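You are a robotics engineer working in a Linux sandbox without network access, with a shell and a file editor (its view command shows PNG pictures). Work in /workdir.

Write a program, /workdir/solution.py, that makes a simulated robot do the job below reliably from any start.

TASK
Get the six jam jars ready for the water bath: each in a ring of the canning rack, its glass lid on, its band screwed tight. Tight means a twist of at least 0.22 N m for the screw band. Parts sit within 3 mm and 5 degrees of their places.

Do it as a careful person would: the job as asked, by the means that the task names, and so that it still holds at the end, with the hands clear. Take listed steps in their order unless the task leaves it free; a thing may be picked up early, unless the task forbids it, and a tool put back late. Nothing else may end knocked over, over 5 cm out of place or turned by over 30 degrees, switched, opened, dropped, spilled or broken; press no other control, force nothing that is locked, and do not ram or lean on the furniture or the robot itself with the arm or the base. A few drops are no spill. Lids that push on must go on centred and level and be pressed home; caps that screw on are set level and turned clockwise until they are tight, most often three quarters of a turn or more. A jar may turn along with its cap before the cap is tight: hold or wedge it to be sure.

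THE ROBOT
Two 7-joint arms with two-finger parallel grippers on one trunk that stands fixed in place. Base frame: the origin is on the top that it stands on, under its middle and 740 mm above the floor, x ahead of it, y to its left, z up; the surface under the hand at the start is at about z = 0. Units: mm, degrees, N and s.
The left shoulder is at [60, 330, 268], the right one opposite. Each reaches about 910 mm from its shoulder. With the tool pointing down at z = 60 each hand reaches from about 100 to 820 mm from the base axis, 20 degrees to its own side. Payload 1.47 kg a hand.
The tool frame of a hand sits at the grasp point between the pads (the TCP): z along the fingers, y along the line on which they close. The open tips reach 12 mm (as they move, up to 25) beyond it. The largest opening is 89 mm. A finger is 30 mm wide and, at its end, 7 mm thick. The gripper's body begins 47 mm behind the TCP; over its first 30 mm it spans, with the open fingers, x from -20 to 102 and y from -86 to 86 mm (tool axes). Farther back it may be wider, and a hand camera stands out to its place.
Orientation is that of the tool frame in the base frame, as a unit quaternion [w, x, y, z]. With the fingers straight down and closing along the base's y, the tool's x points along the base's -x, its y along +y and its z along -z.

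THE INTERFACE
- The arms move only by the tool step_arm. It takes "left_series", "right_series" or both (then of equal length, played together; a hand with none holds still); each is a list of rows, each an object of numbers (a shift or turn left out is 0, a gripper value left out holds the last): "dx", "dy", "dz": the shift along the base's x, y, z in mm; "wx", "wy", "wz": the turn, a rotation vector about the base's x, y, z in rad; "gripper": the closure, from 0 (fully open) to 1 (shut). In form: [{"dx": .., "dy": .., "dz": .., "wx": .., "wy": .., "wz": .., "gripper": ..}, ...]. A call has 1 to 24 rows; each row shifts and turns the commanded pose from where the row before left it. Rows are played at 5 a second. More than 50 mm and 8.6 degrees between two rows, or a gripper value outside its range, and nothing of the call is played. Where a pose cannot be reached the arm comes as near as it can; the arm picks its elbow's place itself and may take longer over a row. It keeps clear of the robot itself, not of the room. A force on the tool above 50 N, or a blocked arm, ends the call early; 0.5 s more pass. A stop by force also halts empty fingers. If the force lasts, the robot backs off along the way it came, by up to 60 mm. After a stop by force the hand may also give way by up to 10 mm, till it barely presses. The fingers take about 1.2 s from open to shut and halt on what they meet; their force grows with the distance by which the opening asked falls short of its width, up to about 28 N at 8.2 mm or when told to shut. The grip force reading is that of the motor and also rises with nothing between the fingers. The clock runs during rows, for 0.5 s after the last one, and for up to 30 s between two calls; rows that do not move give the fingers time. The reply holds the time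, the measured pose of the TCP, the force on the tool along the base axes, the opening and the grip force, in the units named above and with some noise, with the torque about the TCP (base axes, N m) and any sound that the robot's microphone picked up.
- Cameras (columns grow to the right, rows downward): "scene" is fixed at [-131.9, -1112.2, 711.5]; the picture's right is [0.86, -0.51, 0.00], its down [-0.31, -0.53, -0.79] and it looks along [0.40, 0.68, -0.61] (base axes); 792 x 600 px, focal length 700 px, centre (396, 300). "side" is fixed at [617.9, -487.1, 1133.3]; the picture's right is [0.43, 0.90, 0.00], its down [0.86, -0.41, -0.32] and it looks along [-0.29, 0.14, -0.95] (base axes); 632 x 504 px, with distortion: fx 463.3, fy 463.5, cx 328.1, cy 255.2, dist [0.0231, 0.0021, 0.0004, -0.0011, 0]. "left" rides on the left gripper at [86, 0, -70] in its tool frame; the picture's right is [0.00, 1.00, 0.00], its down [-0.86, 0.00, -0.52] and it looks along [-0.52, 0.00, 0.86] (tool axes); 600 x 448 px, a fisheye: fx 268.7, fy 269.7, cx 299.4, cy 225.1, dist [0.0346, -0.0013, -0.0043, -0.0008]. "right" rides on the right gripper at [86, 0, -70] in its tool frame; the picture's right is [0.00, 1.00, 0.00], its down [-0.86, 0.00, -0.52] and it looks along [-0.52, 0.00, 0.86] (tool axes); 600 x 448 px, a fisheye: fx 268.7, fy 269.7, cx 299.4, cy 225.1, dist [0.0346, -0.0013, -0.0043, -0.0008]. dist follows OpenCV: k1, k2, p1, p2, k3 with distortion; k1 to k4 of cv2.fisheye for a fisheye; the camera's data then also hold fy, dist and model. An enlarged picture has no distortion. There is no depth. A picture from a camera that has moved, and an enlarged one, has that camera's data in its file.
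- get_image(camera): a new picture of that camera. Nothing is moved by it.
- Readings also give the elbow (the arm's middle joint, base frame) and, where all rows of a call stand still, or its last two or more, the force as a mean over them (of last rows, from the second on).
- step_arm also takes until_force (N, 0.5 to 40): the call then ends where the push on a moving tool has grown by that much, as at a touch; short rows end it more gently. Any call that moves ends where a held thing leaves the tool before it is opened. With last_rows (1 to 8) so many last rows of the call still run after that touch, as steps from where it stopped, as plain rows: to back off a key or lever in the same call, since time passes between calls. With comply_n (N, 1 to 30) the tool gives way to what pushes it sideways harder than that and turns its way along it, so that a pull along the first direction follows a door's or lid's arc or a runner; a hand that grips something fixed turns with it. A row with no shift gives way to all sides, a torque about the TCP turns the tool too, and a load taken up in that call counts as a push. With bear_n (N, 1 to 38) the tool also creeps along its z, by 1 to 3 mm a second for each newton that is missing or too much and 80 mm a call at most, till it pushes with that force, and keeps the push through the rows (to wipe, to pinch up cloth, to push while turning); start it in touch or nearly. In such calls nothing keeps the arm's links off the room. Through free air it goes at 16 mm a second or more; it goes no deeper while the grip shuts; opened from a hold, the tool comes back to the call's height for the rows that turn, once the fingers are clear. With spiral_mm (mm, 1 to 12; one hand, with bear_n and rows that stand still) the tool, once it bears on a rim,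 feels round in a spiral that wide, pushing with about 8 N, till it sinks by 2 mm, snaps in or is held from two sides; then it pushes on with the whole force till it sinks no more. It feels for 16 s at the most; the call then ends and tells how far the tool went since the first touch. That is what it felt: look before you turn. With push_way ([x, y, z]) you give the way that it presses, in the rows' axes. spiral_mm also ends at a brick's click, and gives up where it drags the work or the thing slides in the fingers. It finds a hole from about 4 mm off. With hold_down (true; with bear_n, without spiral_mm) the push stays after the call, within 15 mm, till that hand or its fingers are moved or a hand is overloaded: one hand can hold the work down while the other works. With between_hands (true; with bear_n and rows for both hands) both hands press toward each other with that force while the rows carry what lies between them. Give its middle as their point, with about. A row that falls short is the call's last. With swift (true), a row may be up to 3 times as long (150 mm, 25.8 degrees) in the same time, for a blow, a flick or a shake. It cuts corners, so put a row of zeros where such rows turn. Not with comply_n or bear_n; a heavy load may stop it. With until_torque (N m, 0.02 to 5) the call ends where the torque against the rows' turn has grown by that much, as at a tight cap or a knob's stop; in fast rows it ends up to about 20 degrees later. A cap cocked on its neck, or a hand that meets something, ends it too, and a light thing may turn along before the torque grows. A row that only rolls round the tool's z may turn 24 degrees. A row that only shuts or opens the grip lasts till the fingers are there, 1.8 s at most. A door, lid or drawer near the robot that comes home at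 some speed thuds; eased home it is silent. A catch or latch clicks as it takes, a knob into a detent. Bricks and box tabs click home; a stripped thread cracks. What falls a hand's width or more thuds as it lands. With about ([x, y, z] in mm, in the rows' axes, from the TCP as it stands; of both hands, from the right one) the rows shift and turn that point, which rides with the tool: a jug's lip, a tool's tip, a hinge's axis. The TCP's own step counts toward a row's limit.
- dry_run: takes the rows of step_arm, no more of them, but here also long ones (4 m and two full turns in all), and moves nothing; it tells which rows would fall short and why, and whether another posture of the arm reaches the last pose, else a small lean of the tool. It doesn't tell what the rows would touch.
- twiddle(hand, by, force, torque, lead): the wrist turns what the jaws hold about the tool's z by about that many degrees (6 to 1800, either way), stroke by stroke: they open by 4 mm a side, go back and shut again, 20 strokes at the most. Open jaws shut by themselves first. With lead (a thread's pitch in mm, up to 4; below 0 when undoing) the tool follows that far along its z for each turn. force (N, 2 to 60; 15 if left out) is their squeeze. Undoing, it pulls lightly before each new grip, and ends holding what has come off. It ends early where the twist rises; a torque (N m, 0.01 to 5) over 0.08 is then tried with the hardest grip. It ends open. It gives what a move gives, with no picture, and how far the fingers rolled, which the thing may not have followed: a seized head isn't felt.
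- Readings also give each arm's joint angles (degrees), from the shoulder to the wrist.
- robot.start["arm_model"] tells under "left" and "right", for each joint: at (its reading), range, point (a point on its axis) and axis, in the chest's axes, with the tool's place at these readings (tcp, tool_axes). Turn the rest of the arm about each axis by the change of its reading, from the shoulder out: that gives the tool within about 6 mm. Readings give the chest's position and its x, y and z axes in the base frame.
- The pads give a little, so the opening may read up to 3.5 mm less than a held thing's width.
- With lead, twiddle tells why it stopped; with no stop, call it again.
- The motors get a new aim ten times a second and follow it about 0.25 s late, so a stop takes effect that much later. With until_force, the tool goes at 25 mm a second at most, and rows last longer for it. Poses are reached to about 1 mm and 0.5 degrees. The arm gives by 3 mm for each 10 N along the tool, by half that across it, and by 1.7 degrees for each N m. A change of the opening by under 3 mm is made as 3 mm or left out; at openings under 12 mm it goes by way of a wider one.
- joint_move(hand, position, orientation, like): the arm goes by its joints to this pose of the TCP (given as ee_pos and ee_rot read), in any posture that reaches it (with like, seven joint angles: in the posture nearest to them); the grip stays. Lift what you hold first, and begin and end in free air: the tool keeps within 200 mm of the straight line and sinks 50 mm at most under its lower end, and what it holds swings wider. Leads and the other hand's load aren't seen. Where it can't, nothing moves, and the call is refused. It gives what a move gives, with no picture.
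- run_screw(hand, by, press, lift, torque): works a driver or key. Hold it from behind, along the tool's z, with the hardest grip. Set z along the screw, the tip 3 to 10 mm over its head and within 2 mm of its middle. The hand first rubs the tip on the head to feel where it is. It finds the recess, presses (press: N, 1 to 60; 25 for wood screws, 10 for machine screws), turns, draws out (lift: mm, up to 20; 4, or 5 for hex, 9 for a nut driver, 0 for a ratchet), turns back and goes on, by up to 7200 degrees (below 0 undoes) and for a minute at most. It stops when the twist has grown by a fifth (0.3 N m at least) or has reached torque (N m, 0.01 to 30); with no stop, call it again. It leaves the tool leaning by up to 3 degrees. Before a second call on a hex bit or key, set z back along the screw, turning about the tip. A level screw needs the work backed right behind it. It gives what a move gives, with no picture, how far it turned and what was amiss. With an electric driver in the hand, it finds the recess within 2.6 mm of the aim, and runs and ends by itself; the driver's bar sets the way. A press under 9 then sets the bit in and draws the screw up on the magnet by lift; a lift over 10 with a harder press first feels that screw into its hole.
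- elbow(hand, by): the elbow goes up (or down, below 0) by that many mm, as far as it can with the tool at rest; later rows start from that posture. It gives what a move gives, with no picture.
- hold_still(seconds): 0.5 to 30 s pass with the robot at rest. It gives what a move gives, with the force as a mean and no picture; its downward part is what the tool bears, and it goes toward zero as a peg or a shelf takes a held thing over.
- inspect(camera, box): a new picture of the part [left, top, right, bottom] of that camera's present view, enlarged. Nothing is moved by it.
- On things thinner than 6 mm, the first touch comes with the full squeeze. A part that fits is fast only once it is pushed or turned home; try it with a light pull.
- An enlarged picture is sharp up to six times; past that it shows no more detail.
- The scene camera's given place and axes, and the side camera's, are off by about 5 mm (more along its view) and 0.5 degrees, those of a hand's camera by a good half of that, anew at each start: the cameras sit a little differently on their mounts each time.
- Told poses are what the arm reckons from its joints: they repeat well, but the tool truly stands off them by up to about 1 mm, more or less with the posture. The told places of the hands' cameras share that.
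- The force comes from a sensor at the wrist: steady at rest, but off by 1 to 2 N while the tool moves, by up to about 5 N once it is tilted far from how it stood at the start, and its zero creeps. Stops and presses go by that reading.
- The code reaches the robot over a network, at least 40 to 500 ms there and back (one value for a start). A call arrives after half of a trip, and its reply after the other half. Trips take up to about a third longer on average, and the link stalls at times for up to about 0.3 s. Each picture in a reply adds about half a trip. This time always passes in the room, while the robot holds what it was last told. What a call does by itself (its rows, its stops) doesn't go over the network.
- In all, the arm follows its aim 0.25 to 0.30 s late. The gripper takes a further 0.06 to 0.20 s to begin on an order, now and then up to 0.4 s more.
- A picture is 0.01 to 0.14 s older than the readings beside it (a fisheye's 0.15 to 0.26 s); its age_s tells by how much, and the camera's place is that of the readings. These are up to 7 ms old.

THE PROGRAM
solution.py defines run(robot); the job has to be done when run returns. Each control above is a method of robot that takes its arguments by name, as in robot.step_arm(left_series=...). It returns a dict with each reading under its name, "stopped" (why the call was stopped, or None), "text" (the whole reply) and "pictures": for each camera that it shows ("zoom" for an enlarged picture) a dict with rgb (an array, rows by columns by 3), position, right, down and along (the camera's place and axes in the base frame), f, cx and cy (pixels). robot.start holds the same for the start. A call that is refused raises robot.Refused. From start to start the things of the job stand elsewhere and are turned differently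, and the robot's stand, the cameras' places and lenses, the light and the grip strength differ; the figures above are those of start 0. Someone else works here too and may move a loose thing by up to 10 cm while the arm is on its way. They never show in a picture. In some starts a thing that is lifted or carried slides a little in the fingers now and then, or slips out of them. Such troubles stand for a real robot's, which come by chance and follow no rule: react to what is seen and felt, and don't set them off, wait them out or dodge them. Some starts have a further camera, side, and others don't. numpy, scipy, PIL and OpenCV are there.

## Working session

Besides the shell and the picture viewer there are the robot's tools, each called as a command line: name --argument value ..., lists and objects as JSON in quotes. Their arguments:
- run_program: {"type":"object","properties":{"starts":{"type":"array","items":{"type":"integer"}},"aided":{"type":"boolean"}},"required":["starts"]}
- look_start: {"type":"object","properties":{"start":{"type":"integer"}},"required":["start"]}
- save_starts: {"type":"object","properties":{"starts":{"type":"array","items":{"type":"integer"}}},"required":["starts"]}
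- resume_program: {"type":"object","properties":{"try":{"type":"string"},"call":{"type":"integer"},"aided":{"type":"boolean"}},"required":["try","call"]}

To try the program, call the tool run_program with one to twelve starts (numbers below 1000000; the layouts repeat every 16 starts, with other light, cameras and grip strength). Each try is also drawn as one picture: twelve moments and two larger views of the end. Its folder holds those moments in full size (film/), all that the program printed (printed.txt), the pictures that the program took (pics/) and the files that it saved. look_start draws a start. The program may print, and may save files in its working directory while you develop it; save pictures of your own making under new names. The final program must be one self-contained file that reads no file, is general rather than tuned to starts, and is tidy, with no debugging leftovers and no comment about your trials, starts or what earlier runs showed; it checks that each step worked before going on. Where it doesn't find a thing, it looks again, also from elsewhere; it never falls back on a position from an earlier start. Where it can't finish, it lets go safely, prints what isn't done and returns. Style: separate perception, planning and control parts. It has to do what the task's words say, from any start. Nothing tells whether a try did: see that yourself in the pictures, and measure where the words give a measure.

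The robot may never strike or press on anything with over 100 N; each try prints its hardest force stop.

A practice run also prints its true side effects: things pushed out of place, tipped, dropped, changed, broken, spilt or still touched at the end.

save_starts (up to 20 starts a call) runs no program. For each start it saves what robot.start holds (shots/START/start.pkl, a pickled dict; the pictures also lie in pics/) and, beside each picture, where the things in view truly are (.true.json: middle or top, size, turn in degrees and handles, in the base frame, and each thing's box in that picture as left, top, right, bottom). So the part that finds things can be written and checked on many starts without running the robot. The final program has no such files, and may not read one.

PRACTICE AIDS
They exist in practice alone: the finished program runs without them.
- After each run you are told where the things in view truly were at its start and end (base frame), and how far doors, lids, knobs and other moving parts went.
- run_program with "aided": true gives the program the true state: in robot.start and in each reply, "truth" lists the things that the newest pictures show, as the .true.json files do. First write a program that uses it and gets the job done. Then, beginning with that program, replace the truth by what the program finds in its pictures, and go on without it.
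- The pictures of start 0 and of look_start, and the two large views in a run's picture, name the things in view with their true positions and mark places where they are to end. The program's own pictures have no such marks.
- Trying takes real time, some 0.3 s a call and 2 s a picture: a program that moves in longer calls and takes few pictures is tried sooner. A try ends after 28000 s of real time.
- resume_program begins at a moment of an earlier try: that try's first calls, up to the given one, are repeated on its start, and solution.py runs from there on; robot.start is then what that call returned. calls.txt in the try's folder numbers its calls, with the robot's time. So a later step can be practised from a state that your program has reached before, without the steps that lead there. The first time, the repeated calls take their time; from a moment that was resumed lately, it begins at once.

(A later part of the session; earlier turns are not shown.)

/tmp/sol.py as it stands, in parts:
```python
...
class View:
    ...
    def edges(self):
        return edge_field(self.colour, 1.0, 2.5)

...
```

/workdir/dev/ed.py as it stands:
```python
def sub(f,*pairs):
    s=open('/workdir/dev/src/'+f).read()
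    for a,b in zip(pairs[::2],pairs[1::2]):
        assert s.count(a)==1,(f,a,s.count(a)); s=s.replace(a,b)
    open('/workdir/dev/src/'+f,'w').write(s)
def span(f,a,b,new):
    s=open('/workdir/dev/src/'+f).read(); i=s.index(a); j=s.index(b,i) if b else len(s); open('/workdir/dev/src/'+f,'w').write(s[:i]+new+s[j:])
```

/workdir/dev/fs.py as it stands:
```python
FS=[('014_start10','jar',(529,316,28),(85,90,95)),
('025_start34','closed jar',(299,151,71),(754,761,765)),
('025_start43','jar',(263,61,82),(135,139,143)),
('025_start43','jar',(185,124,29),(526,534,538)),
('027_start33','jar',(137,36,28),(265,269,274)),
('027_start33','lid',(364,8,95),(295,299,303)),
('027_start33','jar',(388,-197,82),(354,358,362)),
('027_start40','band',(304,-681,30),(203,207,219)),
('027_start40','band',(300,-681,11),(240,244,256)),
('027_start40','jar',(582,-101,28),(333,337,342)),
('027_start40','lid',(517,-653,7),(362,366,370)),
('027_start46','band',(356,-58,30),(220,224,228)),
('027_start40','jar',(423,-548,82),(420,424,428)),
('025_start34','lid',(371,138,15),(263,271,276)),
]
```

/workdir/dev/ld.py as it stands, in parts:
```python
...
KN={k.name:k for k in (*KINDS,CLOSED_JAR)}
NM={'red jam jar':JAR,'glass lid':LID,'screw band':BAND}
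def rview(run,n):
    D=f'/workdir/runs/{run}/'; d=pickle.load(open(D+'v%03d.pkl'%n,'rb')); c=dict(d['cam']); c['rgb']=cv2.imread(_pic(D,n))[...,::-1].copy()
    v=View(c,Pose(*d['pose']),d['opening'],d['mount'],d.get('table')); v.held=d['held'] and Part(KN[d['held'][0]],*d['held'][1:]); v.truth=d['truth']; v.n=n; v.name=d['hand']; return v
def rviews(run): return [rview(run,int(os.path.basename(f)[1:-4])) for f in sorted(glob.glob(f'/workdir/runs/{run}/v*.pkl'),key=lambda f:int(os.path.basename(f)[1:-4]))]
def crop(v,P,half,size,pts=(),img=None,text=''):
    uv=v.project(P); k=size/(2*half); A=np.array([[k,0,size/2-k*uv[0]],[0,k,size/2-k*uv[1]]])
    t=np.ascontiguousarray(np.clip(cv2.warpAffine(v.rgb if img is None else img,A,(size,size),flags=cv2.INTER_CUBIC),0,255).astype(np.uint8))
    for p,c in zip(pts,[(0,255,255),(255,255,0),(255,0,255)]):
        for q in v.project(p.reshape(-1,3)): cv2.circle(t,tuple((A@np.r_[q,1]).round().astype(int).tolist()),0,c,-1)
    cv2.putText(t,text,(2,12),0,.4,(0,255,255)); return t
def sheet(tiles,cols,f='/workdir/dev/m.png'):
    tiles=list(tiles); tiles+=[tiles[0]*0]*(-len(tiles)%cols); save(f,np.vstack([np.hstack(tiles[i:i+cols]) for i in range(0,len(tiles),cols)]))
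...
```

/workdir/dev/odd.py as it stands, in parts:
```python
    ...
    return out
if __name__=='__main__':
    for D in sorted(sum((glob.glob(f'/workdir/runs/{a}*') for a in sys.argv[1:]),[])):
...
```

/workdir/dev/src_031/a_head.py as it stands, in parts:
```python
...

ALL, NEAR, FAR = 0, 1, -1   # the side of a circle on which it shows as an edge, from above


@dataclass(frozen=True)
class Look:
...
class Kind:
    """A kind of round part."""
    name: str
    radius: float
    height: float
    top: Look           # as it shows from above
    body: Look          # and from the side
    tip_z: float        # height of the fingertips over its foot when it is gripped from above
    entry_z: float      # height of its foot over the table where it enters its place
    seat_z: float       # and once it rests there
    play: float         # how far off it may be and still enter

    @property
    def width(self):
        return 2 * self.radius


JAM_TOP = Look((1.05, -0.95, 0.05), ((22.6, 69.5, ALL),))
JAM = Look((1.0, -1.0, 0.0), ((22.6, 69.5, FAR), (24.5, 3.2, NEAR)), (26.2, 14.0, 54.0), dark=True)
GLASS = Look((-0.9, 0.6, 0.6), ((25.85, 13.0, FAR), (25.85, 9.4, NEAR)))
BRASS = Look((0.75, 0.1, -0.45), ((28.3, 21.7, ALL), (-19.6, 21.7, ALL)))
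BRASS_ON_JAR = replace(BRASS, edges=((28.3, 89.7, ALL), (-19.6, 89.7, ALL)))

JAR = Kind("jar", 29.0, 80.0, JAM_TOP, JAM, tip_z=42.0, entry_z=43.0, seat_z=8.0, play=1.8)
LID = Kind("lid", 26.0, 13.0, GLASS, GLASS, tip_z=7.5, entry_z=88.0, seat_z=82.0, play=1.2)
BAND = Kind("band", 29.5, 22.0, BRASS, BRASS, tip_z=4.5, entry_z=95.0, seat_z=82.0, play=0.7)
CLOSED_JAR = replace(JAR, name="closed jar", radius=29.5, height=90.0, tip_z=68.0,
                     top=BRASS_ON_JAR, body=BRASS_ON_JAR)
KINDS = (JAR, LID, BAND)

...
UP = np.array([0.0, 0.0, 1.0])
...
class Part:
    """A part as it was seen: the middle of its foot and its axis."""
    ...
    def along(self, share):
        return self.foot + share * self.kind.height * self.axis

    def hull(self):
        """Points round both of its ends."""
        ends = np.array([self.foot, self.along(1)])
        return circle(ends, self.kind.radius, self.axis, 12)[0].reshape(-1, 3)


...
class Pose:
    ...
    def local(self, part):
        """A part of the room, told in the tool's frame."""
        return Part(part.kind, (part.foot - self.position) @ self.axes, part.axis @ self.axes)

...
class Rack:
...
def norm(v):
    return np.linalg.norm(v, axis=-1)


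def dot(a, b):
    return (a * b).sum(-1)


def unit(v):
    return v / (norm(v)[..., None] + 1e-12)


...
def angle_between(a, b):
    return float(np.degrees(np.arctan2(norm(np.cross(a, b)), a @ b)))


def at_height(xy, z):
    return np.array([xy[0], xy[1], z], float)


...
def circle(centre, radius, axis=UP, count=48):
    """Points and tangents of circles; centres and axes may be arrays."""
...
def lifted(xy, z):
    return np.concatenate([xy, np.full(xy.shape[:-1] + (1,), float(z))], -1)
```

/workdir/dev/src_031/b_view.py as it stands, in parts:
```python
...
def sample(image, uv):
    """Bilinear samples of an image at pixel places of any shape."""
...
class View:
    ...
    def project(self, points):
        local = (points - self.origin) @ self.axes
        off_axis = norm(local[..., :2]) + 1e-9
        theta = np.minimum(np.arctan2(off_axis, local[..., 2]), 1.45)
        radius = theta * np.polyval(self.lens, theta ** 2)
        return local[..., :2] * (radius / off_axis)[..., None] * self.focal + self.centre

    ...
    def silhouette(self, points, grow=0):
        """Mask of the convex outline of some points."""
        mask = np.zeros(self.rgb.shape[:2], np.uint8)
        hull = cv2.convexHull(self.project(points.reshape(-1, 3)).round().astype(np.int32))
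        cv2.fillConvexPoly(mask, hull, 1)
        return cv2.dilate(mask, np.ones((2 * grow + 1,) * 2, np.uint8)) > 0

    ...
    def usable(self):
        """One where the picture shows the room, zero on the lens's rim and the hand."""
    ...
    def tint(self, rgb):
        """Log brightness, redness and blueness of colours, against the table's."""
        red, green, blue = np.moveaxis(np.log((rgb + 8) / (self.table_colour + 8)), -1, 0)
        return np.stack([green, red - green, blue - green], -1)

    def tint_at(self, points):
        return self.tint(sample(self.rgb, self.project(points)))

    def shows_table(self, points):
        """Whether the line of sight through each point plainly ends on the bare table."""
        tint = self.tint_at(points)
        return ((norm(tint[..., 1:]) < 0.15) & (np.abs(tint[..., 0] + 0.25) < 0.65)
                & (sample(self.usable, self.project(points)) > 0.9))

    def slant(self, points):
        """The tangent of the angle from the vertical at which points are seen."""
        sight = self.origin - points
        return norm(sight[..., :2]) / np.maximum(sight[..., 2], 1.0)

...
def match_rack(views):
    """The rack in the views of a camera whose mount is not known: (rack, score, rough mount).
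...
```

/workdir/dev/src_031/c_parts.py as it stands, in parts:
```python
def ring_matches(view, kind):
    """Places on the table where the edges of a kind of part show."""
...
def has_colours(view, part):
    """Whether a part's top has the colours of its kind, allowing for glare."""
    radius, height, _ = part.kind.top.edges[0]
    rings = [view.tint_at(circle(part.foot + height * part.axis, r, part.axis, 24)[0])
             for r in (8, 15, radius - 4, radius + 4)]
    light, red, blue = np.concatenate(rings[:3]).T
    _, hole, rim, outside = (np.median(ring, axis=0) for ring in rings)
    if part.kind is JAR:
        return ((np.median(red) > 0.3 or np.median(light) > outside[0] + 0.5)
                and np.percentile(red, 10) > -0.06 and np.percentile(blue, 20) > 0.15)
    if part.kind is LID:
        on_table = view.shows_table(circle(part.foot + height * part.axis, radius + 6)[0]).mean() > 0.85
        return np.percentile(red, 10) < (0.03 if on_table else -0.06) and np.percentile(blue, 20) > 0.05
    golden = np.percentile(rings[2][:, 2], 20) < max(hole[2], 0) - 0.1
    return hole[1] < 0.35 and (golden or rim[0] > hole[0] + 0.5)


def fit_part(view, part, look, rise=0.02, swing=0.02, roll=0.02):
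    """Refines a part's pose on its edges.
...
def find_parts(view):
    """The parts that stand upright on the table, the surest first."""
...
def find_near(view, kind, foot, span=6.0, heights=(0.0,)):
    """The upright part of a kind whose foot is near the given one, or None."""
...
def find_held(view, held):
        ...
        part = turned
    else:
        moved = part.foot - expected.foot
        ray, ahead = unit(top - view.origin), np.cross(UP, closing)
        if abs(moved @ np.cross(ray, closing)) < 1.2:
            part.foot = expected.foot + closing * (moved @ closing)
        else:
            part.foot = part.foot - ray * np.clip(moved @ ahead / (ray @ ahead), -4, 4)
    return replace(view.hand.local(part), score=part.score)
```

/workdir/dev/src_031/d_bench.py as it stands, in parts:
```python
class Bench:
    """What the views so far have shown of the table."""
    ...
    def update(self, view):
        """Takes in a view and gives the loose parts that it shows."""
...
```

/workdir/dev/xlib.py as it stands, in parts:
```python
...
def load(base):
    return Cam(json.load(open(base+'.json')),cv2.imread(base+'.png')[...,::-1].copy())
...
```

```bash
cd /workdir; ls -l --time-style=full-iso runs/032_start55 | awk '{print $7,$9}'; echo; for s in 5 49 54; do sed -n 38,42p runs/032_start$s/calls.txt | tr '\n' ';'; echo; ls -l --time-style=full-iso runs/032_start$s/v0[345]*.pkl | awk '{print substr($7,1,8)}' | tr '\n' ' '; echo; done; free -m; cat > /tmp/t.py <<'EOF'
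import sys; sys.path.insert(0,'/workdir/dev')
from ld import *
import resource
vs=rviews('032_start55'); t=time.time()
for a in (vs[:5],vs[5:]):
    print(match_rack(a),time.time()-t, resource.getrusage(resource.RUSAGE_SELF).ru_maxrss/1024)
EOF
python3 /tmp/t.py
```

```text
 
00:00:00.000000000 calls.txt
15:48:48.791718893 film
00:00:00.000000000 film.png
15:45:49.082200245 pics
15:44:19.136593433 printed.txt
15:44:18.600297766 solution.py
15:44:38.330198657 v009.pkl
15:44:46.532347128 v012.pkl
15:44:54.073414441 v015.pkl
15:45:05.518974405 v019.pkl
15:45:11.159602955 v022.pkl
15:45:21.027801516 v026.pkl
15:45:26.617989031 v029.pkl
15:45:33.359187635 v032.pkl
15:45:43.410651933 v036.pkl
15:45:49.173387433 v039.pkl

38 71.5 s hold_still;39 71.7 s get_image;40 72.0 s dry_run;41 75.3 s step_arm;42 77.0 s hold_still;
15:45:01 15:45:11 15:45:16 15:49:33 15:49:42 15:49:53 15:50:03 
38 97.7 s elbow;39 98.0 s dry_run;40 100.6 s step_arm;41 101.7 s hold_still;42 101.8 s get_image;
15:45:26 15:45:35 15:45:41 15:50:26 15:50:34 15:50:41 15:50:47 
38 68.4 s hold_still;39 68.5 s get_image;40 69.6 s elbow;41 70.3 s dry_run;42 73.8 s step_arm;
15:45:02 15:45:12 15:45:18 15:49:48 15:49:57 15:50:06 15:50:15 
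               total        used        free      shared  buff/cache   available
Mem:            3984         288        3750          13         139        3696
Swap:              0           0           0
(Rack(xy=array([ 362.01, -296.04]), yaw=np.float64(88.0)), np.float32(0.46696165), array([-0.,  0.,  0.,  0.,  0.,  0.])) 11.37895131111145 446.64453125
(Rack(xy=array([ 368.48, -301.25]), yaw=np.float64(88.0)), np.float32(0.6781221), array([ 5.2, -0. , -8.6,  0. ,  0. ,  0. ])) 22.40374755859375 471.55078125
```

```bash
cd /workdir; cat > /tmp/t.py <<'EOF'
import sys; sys.path.insert(0,'/workdir/dev')
from ld import *
T=[]
for run,ns,xy in (('032_start10',(382,387,446,451),(213,-295)),('032_start52',(337,342,401,406),(184,-285))):
    for n in ns:
        v=rview(run,n); xy=np.array(xy,float)
        m=[p for p in ring_matches(v,LID) if norm(p-xy)<10]
        p=fit_part(v,Part(LID,at_height(m[0] if m else xy,0)),LID.top)
        print(run,n,v.hand.position,'lean %.0f'%angle_between(v.hand.axes[:,2],-UP),m,p.score,has_colours(v,p),v.shows_table(circle(at_height(xy,13),36)[0]).mean(),v.slant(at_height(xy,13)))
        T.append(cv2.resize(v.rgb,(400,300)))
sheet(T,4)
EOF
python3 /tmp/t.py
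```

```text
032_start10 382 [ 214.4 -294.4  153.8] lean 16 [array([ 213.8, -294.7])] 0.9655253545760832 False 1.0 0.5841858840273715
032_start10 387 [ 214.7 -294.9  154.2] lean 16 [array([ 213.27, -294.84])] 0.9582954135869407 False 1.0 0.5820471295820023
032_start10 446 [ 215.7 -296.1  154.6] lean 16 [array([ 213.98, -295.22])] 0.9568239809478422 False 0.9583333333333334 0.5891471522931258
032_start10 451 [ 215.7 -296.1  154.6] lean 16 [array([ 213.09, -294.75])] 0.9621333319495807 False 1.0 0.5861815902902414
032_start52 337 [ 187.3 -287.9  154. ] lean 24 [array([ 184.43, -285.42])] 0.9381223061642313 False 0.7916666666666666 0.6217539732926374
032_start52 342 [ 184.6 -283.   153.9] lean 24 [array([ 184.26, -284.42])] 0.9427817354598019 False 0.9583333333333334 0.6151202932208312
032_start52 401 [ 187.5 -286.8  153.9] lean 24 [array([ 183.72, -285.63])] 0.9546873688746352 False 0.8333333333333334 0.6204876363565354
032_start52 406 [ 187.5 -286.8  153.9] lean 24 [array([ 183.51, -284.59])] 0.9511286143016493 False 0.8333333333333334 0.620785919725526
```

```bash
dmesg 2>/dev/null | grep -i -E "oom|killed" | tail -5 | cut -c1-220
```

```text
(no output)
```

View /workdir/dev/m.png

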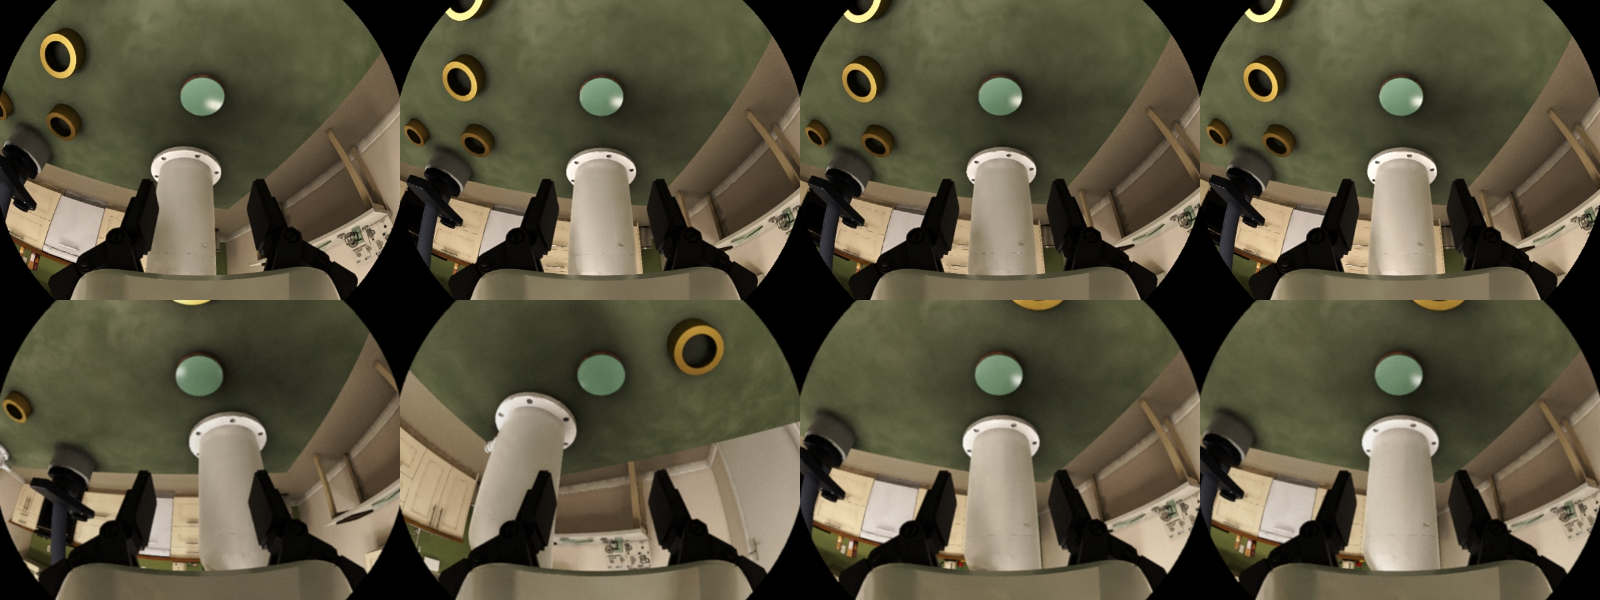

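```bash
cd /workdir; cat > /tmp/t.py <<'EOF'
import sys; sys.path.insert(0,'/workdir/dev')
from ld import *
for run,ns,xy in (('032_start10',(382,451),(213,-295)),('032_start52',(337,342),(184,-285))):
    for n in ns:
        v=rview(run,n); c=at_height(xy,13)
        t=np.concatenate([v.tint_at(circle(c,r,UP,24)[0]) for r in (8,15,22)])
        print(run,n,v.table_colour,'lid',np.percentile(t,[10,20,50],axis=0).T.round(2).tolist(),'around',np.median(v.tint_at(circle(c,45)[0]),0),np.median(v.tint_at(circle(c,80)[0]),0))
EOF
python3 /tmp/t.py
cat > dev/t13.py <<'EOF'
"""colour statistics of true upright parts in saved views"""
from ld import *
rows=[]
for D in sorted(sum((glob.glob(f'/workdir/runs/{a}*') for a in sys.argv[1:]),[])):
    run=os.path.basename(D)
    for f in sorted(glob.glob(D+'/v*.pkl')):
        v=rview(run,int(os.path.basename(f)[1:-4]))
        if v.held or not v.truth: continue
        for t in v.truth:
            k=NM.get(t['name'])
            if k is not LID or t['tilt']>2 or t['foot_top_z'][0]>1: continue
            c=at_height(t['centre'],13)
            if v.slant(c)>1.3 or sample(v.usable,v.project(circle(c,30)[0])).min()<1: continue
            p=fit_part(v,Part(k,at_height(c,0)),k.top)
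            if p.score<0.85: continue
            tt=np.concatenate([v.tint_at(circle(p.along(1),r,UP,24)[0]) for r in (8,15,22)])
            ar=np.median(v.tint_at(circle(c,42)[0]),0)
            rows.append((run,v.n,np.percentile(tt[:,1],10),np.percentile(tt[:,2],20),np.median(tt[:,0]),*ar,has_colours(v,p),v.slant(c)))
pickle.dump(rows,open('/tmp/lidcol.pkl','wb'))
A=np.array([r[2:] for r in rows],float)
print(len(A)); print(np.percentile(A,[0,1,5,50,95,99,100],axis=0))
for r in [r for r in rows if not r[-2]][::3][:25]: print(r[:2],np.array(r[2:],float))
EOF
cd dev; python3 t13.py 032
```

```text
032_start10 382 [104.68  99.83  74.28] lid [[0.33, 0.35, 0.39], [-0.27, -0.27, -0.25], [0.03, 0.04, 0.06]] around [-0.45 -0.05 -0.05] [-0.32 -0.06 -0.05]
032_start10 451 [104.68  99.83  74.28] lid [[0.31, 0.34, 0.41], [-0.28, -0.27, -0.26], [0.01, 0.02, 0.05]] around [-0.31 -0.05 -0.04] [-0.22 -0.05 -0.05]
032_start52 337 [105.7  100.87  73.52] lid [[0.12, 0.14, 0.2], [-0.28, -0.27, -0.27], [0.02, 0.02, 0.03]] around [-0.38 -0.05 -0.03] [-0.26 -0.05 -0.03]
032_start52 342 [105.7  100.87  73.52] lid [[0.14, 0.15, 0.17], [-0.3, -0.3, -0.29], [0.01, 0.02, 0.03]] around [-0.62 -0.05 -0.03] [-0.43 -0.05 -0.04]
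829
[[-0.31  0.01  0.17 -0.65 -0.15 -0.1   0.    0.05]
 [-0.28  0.04  0.27 -0.49 -0.1  -0.07  0.    0.12]
 [-0.23  0.08  0.38 -0.38 -0.06 -0.05  1.    0.28]
 [-0.16  0.15  0.63 -0.1  -0.   -0.    1.    0.82]
 [-0.1   0.22  0.8   0.08  0.01  0.03  1.    1.24]
 [-0.07  0.25  0.88  0.14  0.01  0.03  1.    1.29]
 [-0.04  0.26  0.93  0.22  0.02  0.04  1.    1.3 ]]
('032_start10', 356) [-0.28  0.03  0.34 -0.27 -0.06 -0.05  0.    0.41]
('032_start10', 446) [-0.29  0.01  0.34 -0.43 -0.05 -0.05  0.    0.59]
('032_start10', 514) [-0.28  0.02  0.29 -0.46 -0.05 -0.05  0.    0.59]
('032_start52', 342) [-0.3   0.02  0.17 -0.65 -0.05 -0.03  0.    0.62]
('032_start52', 465) [-0.27  0.04  0.29 -0.55 -0.04 -0.03  0.    0.63]
```

```bash
cd /workdir; for s in 032_start43 032_start54 025_start34; do echo == $s; grep -B4 -A0 "closed jar slipped" runs/$s/log.txt | grep -v ODD | cut -c1-170; done; grep "SETBACK" runs/032_start43/log.txt | head -5; echo; grep -c slipped runs/02[56]*/log.txt runs/032*/log.txt | tr '\n' ' '; grep -h "left the tool" runs/02[56]*/log.txt runs/032*/log.txt | cut -c1-150 | sed 's/stop:.*\[/[/'
```

```text
== 032_start43
[545 1212s]    stroke sunk 3.2 from 102.6 [ 354.5   88.6   99.3] g[355, 88, 89] y-74 t0 r[356, 89, 48] y-7 t0 s[356, 89, 87] y-100 t0
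[546 1216s]    back z 95.8
[550 1225s]    stroke sunk 0.6 from 101.7 [ 355.1   88.7  101.1] g[357, 89, 89] y-12 t0 r[356, 89, 48] y54 t0 s[356, 89, 87] y-40 t0
[557 1235s]    stop: stopped in row 5 (left hand): the held thing left the tool; the commanded p [ 354.7   89.6  229.8] 7
[557 1235s] SETBACK the closed jar slipped out of the hand
--
[854 1862s]    stroke sunk 2.8 from 102.2 [354.2 -70.5  99.5] g[357, -70, 89] y-108 t0 r[356, -71, 48] y129 t0 s[356, -71, 87] y-22 t0
[855 1866s]    back z 96.0
[859 1875s]    stroke sunk 0.1 from 102.3 [353.7 -71.1 102.2] g[355, -71, 89] y-48 t0 r[356, -71, 48] y-170 t0 s[356, -71, 87] y38 t0
[866 1884s]    stop: stopped in row 6 (left hand): the held thing left the tool; the commanded p [352.7 -69.8 248.3] 7
[866 1884s] SETBACK the closed jar slipped out of the hand
== 032_start54
[734 1551s]    stroke sunk 3.4 from 102.6 [ 364.3   20.3   99.2] g[365, 21, 89] y-169 t0 r[364, 20, 48] y-71 t0
[735 1555s]    back z 96.2
[739 1564s]    stroke sunk -0.1 from 102.5 [ 364.4   20.4  102.5] g[364, 21, 89] y-111 t0 r[364, 20, 48] y-13 t0
[746 1574s]    stop: stopped in row 5 (left hand): the held thing left the tool; the commanded p [ 364.1   21.2  217.3] 7
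[746 1574s] SETBACK the closed jar slipped out of the hand
--
[835 1737s]    stroke sunk 3.0 from 101.8 [ 434.4   59.9   98.8] g[435, 61, 89] y19 t0 r[435, 60, 48] y-15 t0 s[435, 60, 87] y-76 t0
[836 1740s]    back z 95.9
[840 1750s]    stroke sunk 1.0 from 102.2 [ 435.5   60.1  101.2] g[436, 60, 89] y93 t0 r[437, 60, 48] y59 t0 s[437, 60, 87] y-15 t0
[847 1760s]    stop: stopped in row 5 (left hand): the held thing left the tool; the commanded p [ 434.3   61.4  224.1] 7
[847 1760s] SETBACK the closed jar slipped out of the hand
== 025_start34
[740 1452s]    back z 96.5
[744 1461s]    stroke sunk 1.3 from 101.9 [ 286.5  149.4  100.5] g[288, 149, 89] y-96 t0 r[287, 149, 48] y167 t0 s[287, 149, 87] y50 t0
[751 1472s] SOUND heard: thud
[751 1472s]    stop: stopped in row 7 (left hand): the held thing left the tool; the commanded p [ 286.7  149.8  284.9] 7
[751 1472s] SETBACK the closed jar slipped out of the hand
[132 332s] SETBACK the jar slipped out of the hand
[285 676s] SETBACK the grip missed the lid
[557 1235s] SETBACK the closed jar slipped out of the hand
[611 1340s] SETBACK no jar was within reach
[659 1459s] SETBACK no jar was within reach

runs/025_start32/log.txt:0 runs/025_start34/log.txt:2 runs/025_start36/log.txt:0 runs/025_start37/log.txt:1 runs/025_start38/log.txt:0 runs/025_start39/log.txt:0 runs/025_start41/log.txt:2 runs/025_start43/log.txt:2 runs/025_start44/log.txt:0 runs/025_start45/log.txt:0 runs/025_start46/log.txt:0 runs/025_start47/log.txt:0 runs/026_start32/log.txt:0 runs/026_start37/log.txt:1 runs/032_start10/log.txt:0 runs/032_start34/log.txt:0 runs/032_start41/log.txt:0 runs/032_start43/log.txt:3 runs/032_start46/log.txt:1 runs/032_start48/log.txt:0 runs/032_start49/log.txt:0 runs/032_start5/log.txt:0 runs/032_start51/log.txt:0 runs/032_start52/log.txt:0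 runs/032_start54/log.txt:2 [260 511s]    [ 284.9   69.4  237. ] 20
[751 1472s]    [ 286.7  149.8  284.9] 7
[938 1875s]    [309.1 -36.8 247.8] 7
[278 545s]    [ 432.5 -246.6  149.1] 25
[331 636s]    [429.6 -69.2 149. ] 20
[130 222s]    [ 292.6   54.4  183.4] 14
[521 913s]    [ 166.7   33.4  131. ] 23
[342 778s]    [275.4 -65.  133.8] 11
[132 332s]    [ 448.6  186.3  108.5] 36
[557 1235s]    [ 354.7   89.6  229.8] 7
[866 1884s]    [352.7 -69.8 248.3] 7
[220 504s]    [ 320.5  405.1   59.5] 27
[746 1574s]    [ 364.1   21.2  217.3] 7
[847 1760s]    [ 434.3   61.4  224.1] 7
```

```bash
cd /workdir; cat > dev/t13.py <<'EOF'
"""recall of the colour tests on true upright parts in saved views"""
from ld import *
import collections
cnt=collections.Counter(); bad=[]
for D in sorted(sum((glob.glob(f'/workdir/runs/{a}*') for a in sys.argv[1:]),[])):
    run=os.path.basename(D)
    for f in sorted(glob.glob(D+'/v*.pkl')):
        v=rview(run,int(os.path.basename(f)[1:-4]))
        if v.held or not v.truth or v.n<40: continue
        for t in v.truth:
            k=NM.get(t['name'])
            if k is None or t['tilt']>2 or t['foot_top_z'][0]>1: continue
            c=at_height(t['centre'],k.top.edges[0][1])
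            if norm(c[:2]-v.hand.position[:2])>30: continue
            p=fit_part(v,Part(k,at_height(c,0)),k.top)
            ok=any(q.kind is k and norm(q.xy-p.xy)<5 for q in find_parts(v)); cnt[k.name,ok]+=1
            if not ok: bad.append((run,v.n,k.name,round(p.score,2),has_colours(v,p)))
print(cnt); print(*bad,sep='\n')
EOF
python3 - <<'EOF'
import sys; sys.path.insert(0,'/workdir/dev')
from ed import *
sub('c_parts.py','''        return np.percentile(red, 10) < (0.03 if on_table else -0.06) and np.percentile(blue, 20) > 0.05
''','''        least_red = np.percentile(red, 10)
        return least_red < (0.03 if on_table else -0.06) and np.percentile(blue, 20) > 0.08 + least_red / 2
''')
EOF
cd dev; time python3 t13.py 032 026
```

```text
Counter({('lid', True): 94, ('jar', True): 83, ('band', True): 38, ('jar', False): 1})
('032_start48', 151, 'jar', 0.92, np.True_)
real	2m32.338s
user	2m22.157s
sys	0m6.440s
```

```bash
cd /workdir; grep -h "   held" runs/032*/log.txt runs/026*/log.txt | sed 's/.*turned \([0-9.]*\) score \([0-9.]*\).*/\2 \1/' | sort -n | awk 'NR<=12{printf "%s(%s) ",$1,$2} END{print NR}'; grep -h "   held" runs/032*/log.txt | awk '{for(i=1;i<=NF;i++) if($i=="turned" && $(i+1)>1) print}' | cut -c1-120; cd dev; python3 odd.py 032
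cat >> fs.py <<'EOF'
FS+=[('032_start43','closed jar',(362,99,71),(560,567,571)),('032_start43','closed jar',(372,-75,71),(869,876,880))]
EOF
ls ../runs/032_start43/v5[5-8]*.pkl ../runs/032_start43/v8[6-9]*.pkl | xargs -n1 basename | tr '\n' ' '
```

```text
0.37(0.0) 0.42(0.0) 0.43(0.0) 0.44(0.0) 0.44(0.0) 0.46(0.0) 0.47(0.0) 0.47(0.0) 0.48(0.0) 0.48(0.0) 0.48(0.0) 0.49(0.0) 324
[357 826s]    held [  4.5   0.6  29.6] slid [-0.9  0.6  0.8] turned 3.7 score 0.71 [11, 9, 30, 126, -28, 44, -90]
[382 876s]    held [-1.2 -0.3 30.4] slid [-1.5 -0.3  2. ] turned 3.5 score 0.78 [-11, -19, 45, 148, 18, 48, -70]
[291 681s]    held [-0.3  0.2 29.9] slid [-2.3  0.2  1. ] turned 5.7 score 0.63 [5, 15, 33, 118, -21, 47, -108]
[296 719s]    held [  8.7   0.   29.2] slid [ 0.6  0.2  0.3] turned 2.1 score 0.73 [-5, -19, 34, 150, 35, 65, 40]
032_start43 ('gla', (387, 92, 103), 29) [560, 567, 571, 575, 581, 584] 35
032_start43 ('red', (368, 91, 68), 29) [560, 567, 571, 575, 581, 584] 35
032_start43 ('scr', (386, 92, 102), 29) [560, 567, 571, 575, 581, 584] 35
032_start43 ('gla', (372, 111, 104), 25) [838, 843, 869, 876, 880, 885] 54
032_start43 ('red', (360, 98, 67), 25) [838, 843, 869, 876, 880, 885] 54
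032_start43 ('scr', (371, 110, 102), 25) [838, 843, 869, 876, 880, 885] 54
032_start43 ('red', (369, -74, 67), 42) [869, 876, 880, 885, 891, 894] 52
032_start43 ('gla', (395, -81, 98), 42) [869, 876, 880, 885, 891, 894] 44
032_start43 ('scr', (394, -81, 96), 42) [869, 876, 880, 885, 891, 894] 44
032_start43 ('gla', (399, -81, 95), 48) [1047, 1055, 1059, 1069] 4
032_start43 ('scr', (398, -81, 93), 48) [1047, 1055, 1059, 1069] 4
032_start43 ('gla', (402, -82, 90), 56) [1077, 1085, 1089, 1099] 4
032_start43 ('scr', (401, -83, 88), 56) [1077, 1085, 1089, 1099] 4
032_start43 ('red', (333, -74, 70), 93) [1146, 1154, 1158] 3
032_start43 ('gla', (383, 115, 103), 24) [1146, 1154, 1158] 3
032_start43 ('red', (370, 104, 67), 24) [1146, 1154, 1158] 3
032_start43 ('gla', (363, -47, 67), 93) [1146, 1154, 1158] 3
032_start43 ('scr', (382, 114, 102), 24) [1146, 1154, 1158] 3
032_start43 ('scr', (362, -49, 68), 93) [1146, 1154, 1158] 3
v560.pkl v567.pkl v571.pkl v575.pkl v581.pkl v584.pkl v587.pkl v869.pkl v876.pkl v880.pkl v885.pkl v891.pkl v894.pkl v897.pkl 
```

```bash
cd /workdir/dev; sed -i '$d' fs.py; cat >> fs.py <<'EOF'
FS+=[('032_start43','closed jar',(370,91,72),(567,571,575)),('032_start43','closed jar',(372,-75,71),(876,880,885)),('032_start43','closed jar',(337,-71,70),(1146,1154,1158))]
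EOF
cat > /tmp/t.py <<'EOF'
import sys; sys.path.insert(0,'/workdir/dev')
from ld import *
from fs import FS
v=rview('032_start43',876); print([t for t in v.truth if t['tilt']>30][0])
T=[]
for i in (0,1,3,5,7,10,15,16):
    run,k,c,ns=FS[i]
    for n in ns:
        v=rview(run,n); c=np.array(c,float); h=95*268/norm(v.origin-c)
        T.append(crop(v,c,h,130,text=str(i)))
    for n in ns:
        v=rview(run,n); h=95*268/norm(v.origin-c)
        t=v.tint(cv2.GaussianBlur(v.rgb,(0,0),0.8)); im=np.dstack([128+t[...,1]*160,128+0*t[...,1],128+t[...,2]*160])
        T.append(crop(v,c,h,130,img=im.astype(np.float32)))
sheet(T,12)
EOF
python3 /tmp/t.py
```

```text
{'name': 'red jam jar', 'centre': [369.0, -74.0, 67.0], 'size': [58.0, 58.0, 80.0], 'yaw': -165.0, 'tilt': 42, 'foot_top_z': [12.0, 123.0]}
```

View /workdir/dev/m.png

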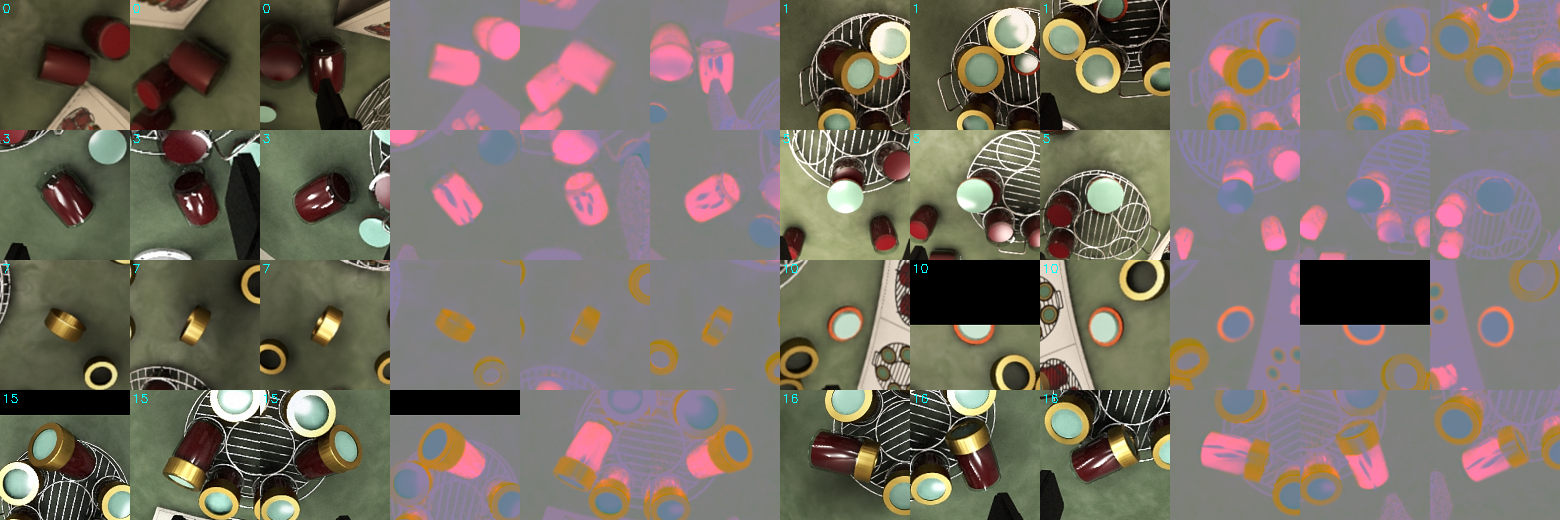

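```bash
cd /workdir; cat > /tmp/e2.py <<'EOF'
import sys; sys.path.insert(0,'/workdir/dev')
from ed import *
sub('a_head.py',
'''ALL, NEAR, FAR = 0, 1, -1   # the side of a circle on which it shows as an edge, from above
''','''ALL, NEAR, FAR = 0, 1, -1   # the side of a circle on which it shows as an edge, from above
RED, GOLD, MINT, ORANGE = range(4)
PALETTE = ((0.7, 0.27), (0.15, -0.35), (-0.2, 0.13), (0.8, -0.25))      # their redness and blueness
''',
'''    body: Look          # and from the side
''','''    body: Look          # and from the side
    skin: tuple         # (radius, height, colour) of the corners of its profile, from the foot up
''',
'''JAR = Kind("jar", 29.0, 80.0, JAM_TOP, JAM, tip_z=42.0, entry_z=43.0, seat_z=8.0, play=1.8)
LID = Kind("lid", 26.0, 13.0, GLASS, GLASS, tip_z=7.5, entry_z=88.0, seat_z=82.0, play=1.2)
BAND = Kind("band", 29.5, 22.0, BRASS, BRASS, tip_z=4.5, entry_z=95.0, seat_z=82.0, play=0.7)
CLOSED_JAR = replace(JAR, name="closed jar", radius=29.5, height=90.0, tip_z=68.0,
                     top=BRASS_ON_JAR, body=BRASS_ON_JAR)
''','''JAR_BASE = ((0, 3, RED), (24.5, 3, RED), (26.2, 8, RED), (26.2, 58, RED))
JAR_SKIN = (*JAR_BASE, (22.6, 66, RED), (22.6, 69.5, RED), (0, 69.5, RED))
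CLOSED_SKIN = (*JAR_BASE, (29.5, 68, RED), (29.5, 90, GOLD), (19.6, 90, GOLD), (0, 88, MINT))
LID_SKIN = ((0, 0, MINT), (21, 0, MINT), (21, 6, MINT), (26, 6, ORANGE), (26, 9, ORANGE),
            (26, 13, MINT), (0, 13, MINT))
BAND_SKIN = ((19.6, 21, GOLD), (28, 21, GOLD), (27, 0, GOLD), (29.5, 0, GOLD), (29.5, 22, GOLD),
             (19.6, 22, GOLD))

JAR = Kind("jar", 29.0, 80.0, JAM_TOP, JAM, JAR_SKIN, tip_z=42.0, entry_z=43.0, seat_z=8.0, play=1.8)
LID = Kind("lid", 26.0, 13.0, GLASS, GLASS, LID_SKIN, tip_z=7.5, entry_z=88.0, seat_z=82.0, play=1.2)
BAND = Kind("band", 29.5, 22.0, BRASS, BRASS, BAND_SKIN, tip_z=4.5, entry_z=95.0, seat_z=82.0, play=0.7)
CLOSED_JAR = replace(JAR, name="closed jar", radius=29.5, height=90.0, tip_z=68.0,
                     top=BRASS_ON_JAR, body=BRASS_ON_JAR, skin=CLOSED_SKIN)
''')
sub('b_view.py',
'''    def slant(self, points):
''','''    def evidence(self, known):
        """How much each pixel speaks for or against each colour of the palette, from -1 to 1.

        Glare and deep shade tell little, and what the known parts hide tells nothing.
        """
        tint = self.tint(cv2.GaussianBlur(self.rgb, (0, 0), 0.7))[..., 1:]
        grey = self.tint(np.zeros(3))[1:]
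        nearest = np.argmin([norm(tint - np.float32(colour)) for colour in (*PALETTE, grey, (0, 0))], 0)
        votes = np.float32([*(1.7 * np.eye(4) - 0.7), [-0.1] * 4, [-1.0] * 4])[nearest]
        for part in known:
            votes[self.silhouette(part.hull(), grow=1) & (nearest <= len(PALETTE))] = 0
        return votes * self.usable[..., None]

    def slant(self, points):
''')
sub('c_parts.py',
'''    return replace(view.hand.local(part), score=part.score)
''','''    return replace(view.hand.local(part), score=part.score)


def skin_match(views, evidence, kind, middles, axes):
    """How well the colours in some views bear out a part in each of many poses, from -1 to 1."""
    feet, votes, areas = middles - kind.height / 2 * axes, 0.0, 0.0
    for (*start, _), (*end, colour) in itertools.pairwise(kind.skin):
        count = int(norm(np.subtract(end, start)) / 6) + 1
        step = np.subtract(end, start) / count
        for radius, height in start + np.outer(np.arange(count) + 0.5, step):
            points, tangents = circle(feet + height * axes, radius, axes, 20)
            normals = radius * (step[1] * np.cross(tangents, axes[:, None]) - step[0] * axes[:, None])
            for view, image in zip(views, evidence):
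                area = np.maximum(dot(normals, unit(view.origin - points)), 0)
                votes += dot(area, sample(image, view.project(points))[..., colour])
                areas += area.sum(-1)
    return votes / areas


def find_fallen(views, kinds, known, places):
    """The part over one of some places that best explains what the known parts do not, or None."""
    evidence = [view.evidence(known) for view in views]
    spots = np.concatenate([lifted(places, z) for z in (10, 30, 50, 70, 90, 110)])
    random, found = np.random.default_rng(0), []
    for kind in kinds:
        colours = sorted({colour for _, _, colour in kind.skin})
        votes = np.array([sample(cv2.blur(image[..., colours].max(-1), (15, 15)), view.project(spots))
                          for view, image in zip(views, evidence)])
        nearest = np.argsort([norm(view.origin - spots) + 999 * (vote == 0)
                              for view, vote in zip(views, votes)], 0)[:3]
        for spot in np.argsort(-np.take_along_axis(votes, nearest, 0).sum(0))[:1]:
            chosen = [views[i] for i in nearest[:, spot]], [evidence[i] for i in nearest[:, spot]]
            middles, axes = spots[[spot] * 20], np.zeros((20, 3))
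            for spread in np.geomspace(14, 0.8, 10):
                middles = middles.repeat(15, 0) + random.normal(0, spread, (300, 3))
                axes = unit(axes.repeat(15, 0) + random.normal(0, spread / 30, (300, 3)))
                scores = skin_match(*chosen, kind, middles, axes)
                best = np.argsort(-scores)[:20]
                middles, axes = middles[best], axes[best]
            found.append(Part(kind, middles[0] - kind.height / 2 * axes[0], axes[0], scores.max()))
    return found
''')
EOF
python3 /tmp/e2.py; cat > dev/t14.py <<'EOF'
"""find_fallen on the saved samples"""
from ld import *
from fs import FS
def case(i):
    run,k,c,ns=FS[i]; vs=[rview(run,n) for n in ns]; f=f'/tmp/case{i}.pkl'
    for v in vs: v.table_colour=vs[0].table_colour
    if not os.path.exists(f):
        T={}
        for v in vs:
            for t in v.truth: T[t['name'],tuple(np.round(np.array(t['centre'])/6))]=t
        T=list(T.values()); r=next(t for t in T if 'rack' in t['name']) if any('rack' in t['name'] for t in T) else dict(centre=[0,0,0],yaw=0)
        b=Bench(); b.rack=Rack(np.array(r['centre'][:2],float),r['yaw'])
        alln=sorted(int(os.path.basename(f)[1:-4]) for f in glob.glob(f'/workdir/runs/{run}/v*.pkl'))
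        for n in alln[:10]: b.update(rview(run,n))
        b.loose=[]
        for v in vs: b.update(v)
        known=list(b.loose); me=min((t for t in T if NM.get(t['name']) is (JAR if k=='closed jar' else KN[k])),key=lambda t:norm(np.subtract(t['centre'],c)))
        for t in T:
            kk=NM.get(t['name'])
            if kk and t['tilt']<4 and norm(np.subtract(t['centre'],me['centre']))>5:
                known.append(Part(kk,at_height(t['centre'],t['foot_top_z'][0])))
                if kk is LID and t['centre'][2]>80 and any(find_near(v,BAND,at_height(t['centre'],82),heights=(-6,-4,-2,0,2)) for v in vs): known.append(Part(BAND,at_height(t['centre'],79)))
        places=b.CELLS[ndimage.binary_dilation(b.bare)|(norm(b.CELLS-b.rack.xy)<150)]
        pickle.dump(([(p.kind.name,p.foot) for p in known],places,me),open(f,'wb'))
    known,places,me=pickle.load(open(f,'rb'))
    return vs,KN[k],[Part(KN[a],b) for a,b in known],places,me
if __name__=='__main__':
    tiles=[]
    for i in map(int,sys.argv[1:]) if sys.argv[1:] else range(len(FS)):
        vs,k,known,places,me=case(i); t=time.time()
        ps=find_fallen(vs,[k]+[o for o in (*KINDS,CLOSED_JAR) if o is not k and k is CLOSED_JAR],known,places); ps=ps if isinstance(ps,list) else [ps]; p=ps[0]
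        if p is None: print(i,k.name,None); continue
        c=p.foot+p.axis*(40 if k is CLOSED_JAR else k.height/2)
        print(i,k.name,p.kind is k,'err',(c-me['centre']).round(),'tilt %.0f/%d score %.2f'%(p.tilt,me['tilt'],p.score),['%.2f'%q.score for q in ps[1:]],'%.1fs'%(time.time()-t))
        for v in vs: tiles.append(crop(v,np.array(me['centre']),80*268/norm(v.origin-me['centre']),130,[circle(p.foot,k.radius,p.axis)[0],circle(p.along(1),k.radius,p.axis)[0]],text=str(i)))
    sheet(tiles,12)
EOF
cd dev; python3 t14.py
```

```text
0 jar True err [3. 3. 6.] tilt 68/90 score 0.55 [] 1.2s
1 closed jar True err [-1. -2.  0.] tilt 25/25 score 0.69 ['0.28', '0.40', '0.64'] 3.6s
2 jar True err [-19.  -5.  -2.] tilt 149/180 score 0.54 [] 1.2s
3 jar True err [-15.   8.  -4.] tilt 106/90 score 0.71 [] 1.2s
4 jar True err [  0.  -0. -14.] tilt 4/90 score 0.73 [] 1.3s
5 lid True err [-7.  6. -3.] tilt 74/0 score 0.12 [] 0.8s
6 jar True err [-3. -0. -9.] tilt 175/0 score 0.79 [] 1.2s
7 band True err [-0. -0. -3.] tilt 92/90 score 0.83 [] 0.9s
8 band True err [ 0. -2. -3.] tilt 170/180 score 0.66 [] 0.9s
9 jar True err [ -3.   2. -14.] tilt 12/90 score 0.76 [] 1.2s
10 lid True err [-476. 1164.   99.] tilt 83/180 score 0.00 [] 0.9s
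11 band True err [ 1.  0. -2.] tilt 90/90 score 0.95 [] 0.9s
12 jar True err [-1.  3.  3.] tilt 9/0 score 0.65 [] 1.3s
13 lid True err [  4.  -1. -10.] tilt 62/180 score 0.46 [] 0.9s
14 closed jar True err [-1. -1. -2.] tilt 28/29 score 0.76 ['0.08', '0.32', '0.70'] 3.4s
15 closed jar True err [-1. -1. -5.] tilt 41/42 score 0.82 ['0.52', '0.14', '0.58'] 3.4s
16 closed jar True err [ 36. 179.  -6.] tilt 24/93 score 0.87 ['0.31', '0.38', '0.75'] 3.5s
```

```bash
cd /workdir; cat > /tmp/e3.py <<'EOF'
import sys; sys.path.insert(0,'/workdir/dev')
from ed import *
span('c_parts.py','def skin_match',None,'''def skin_match(sights, kind, middles, axes):
    """The evidence for a part in each of many poses: its sum, and its mean from -1 to 1.

    sights are pairs of a view and its evidence.
    """
    feet, votes, areas = middles - kind.height / 2 * axes, 0.0, 0.0
    for (*start, _), (*end, colour) in itertools.pairwise(kind.skin):
        count = int(norm(np.subtract(end, start)) / 5) + 1
        step = np.subtract(end, start) / count
        for radius, height in start + np.outer(np.arange(count) + 0.5, step):
            points, tangents = circle(feet + height * axes, radius, axes, 20)
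            normals = radius * (step[1] * np.cross(tangents, axes[:, None]) - step[0] * axes[:, None])
            for view, evidence in sights:
                rays = view.origin - points
                area = np.maximum(dot(normals, rays), 0) / norm(rays) ** 3
                votes += dot(area, sample(evidence, view.project(points))[..., colour])
                areas += area.sum(-1)
    return votes, votes / areas


def fit_skin(sights, kind, middle):
    """The pose that suits the evidence best near a place, by a random search from many axes."""
    random = np.random.default_rng(0)
    middles, axes = np.tile(middle, (60, 1)), unit(random.normal(size=(60, 3)))
    for spread in np.geomspace(9, 0.6, 14):
        noise = random.normal(0, spread, (2, len(axes), 360 // len(axes), 3))
        noise[:, :, 0] = 0
        middles = (middles[:, None] + noise[0]).reshape(-1, 3)
        axes = unit(axes[:, None] + noise[1] / 30).reshape(-1, 3)
        middles[:, 2] = np.maximum(middles[:, 2], np.abs(axes[:, 2]) * kind.height / 2
                                   + norm(axes[:, :2]) * (kind.radius - 2))
        sums, means = skin_match(sights, kind, middles, axes)
        families = sums.reshape(noise.shape[1:3])
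        best = families.argmax(1) + families.shape[1] * np.arange(len(families))
        best = best[np.argsort(-sums[best])[:int(0.75 * len(best)) + 1]]
        middles, axes = middles[best], axes[best]
    return Part(kind, middles[0] - kind.height / 2 * axes[0], axes[0], means[best[0]])


def find_fallen(views, kinds, known, places):
    """A part in any pose over one of some places that explains what the known parts do not."""
    sights = [(view, view.evidence(known)) for view in views]
    spots = np.concatenate([lifted(places, z) for z in (10, 30, 50, 70, 90, 110)])
    found = []
    for kind in kinds:
        colours = sorted({colour for _, _, colour in kind.skin})
        votes = np.array([sample(cv2.blur(evidence[..., colours].max(-1, initial=0), (31, 31)),
                                 view.project(spots)) * (view.slant(spots) < 1.6)
                          for view, evidence in sights])
        spot = np.sqrt(np.sort(np.abs(votes), 0)[-3:]).sum(0).argmax()
        clearest = [sights[i] for i in np.argsort(-votes[:, spot])[:3] if votes[i, spot] > 0.02]
        if len(clearest) > 1:
            found.append(fit_skin(clearest, kind, spots[spot]))
    return found
''')
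EOF
python3 /tmp/e3.py; cd dev; python3 t14.py
```

```text
0 jar True err [1. 0. 6.] tilt 80/90 score 0.52 [] 2.1s
1 closed jar True err [ 7. -1. -5.] tilt 15/25 score 0.67 ['0.20', '0.39', '0.30'] 5.8s
2 jar True err [-14.  -7.   3.] tilt 150/180 score 0.56 [] 2.0s
3 jar True err [-3.  1.  1.] tilt 86/90 score 0.68 [] 2.0s
4 jar True err [ 1. -1.  4.] tilt 87/90 score 0.72 [] 2.1s
5 lid True err [-1.  4. -1.] tilt 39/0 score 0.11 [] 1.4s
6 jar True err [-3.  3. -7.] tilt 172/0 score 0.79 [] 2.0s
7 band True err [ 1.  0. -1.] tilt 92/90 score 0.82 [] 1.4s
8 band True err [1. 0. 7.] tilt 165/180 score 0.61 [] 1.4s
9 jar True err [-0.  3.  6.] tilt 87/90 score 0.71 [] 1.9s
10 lid True err [107. 130. 146.] tilt 46/180 score -0.05 [] 1.1s
11 band True err [-0.  2.  2.] tilt 91/90 score 0.94 [] 1.3s
12 jar True err [-2.  3. -5.] tilt 175/0 score 0.66 [] 1.9s
13 lid True err [-1. -0.  6.] tilt 171/180 score 0.47 [] 1.4s
14 closed jar True err [-2.  0. -1.] tilt 29/29 score 0.81 ['0.02', '0.35', '0.74'] 6.2s
15 closed jar True err [-10. 172.  -1.] tilt 24/42 score 0.84 ['0.48', '0.13', '0.71'] 6.2s
16 closed jar True err [ 37. 177.  -4.] tilt 24/93 score 0.90 ['0.63', '0.35', '0.76'] 6.2s
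```

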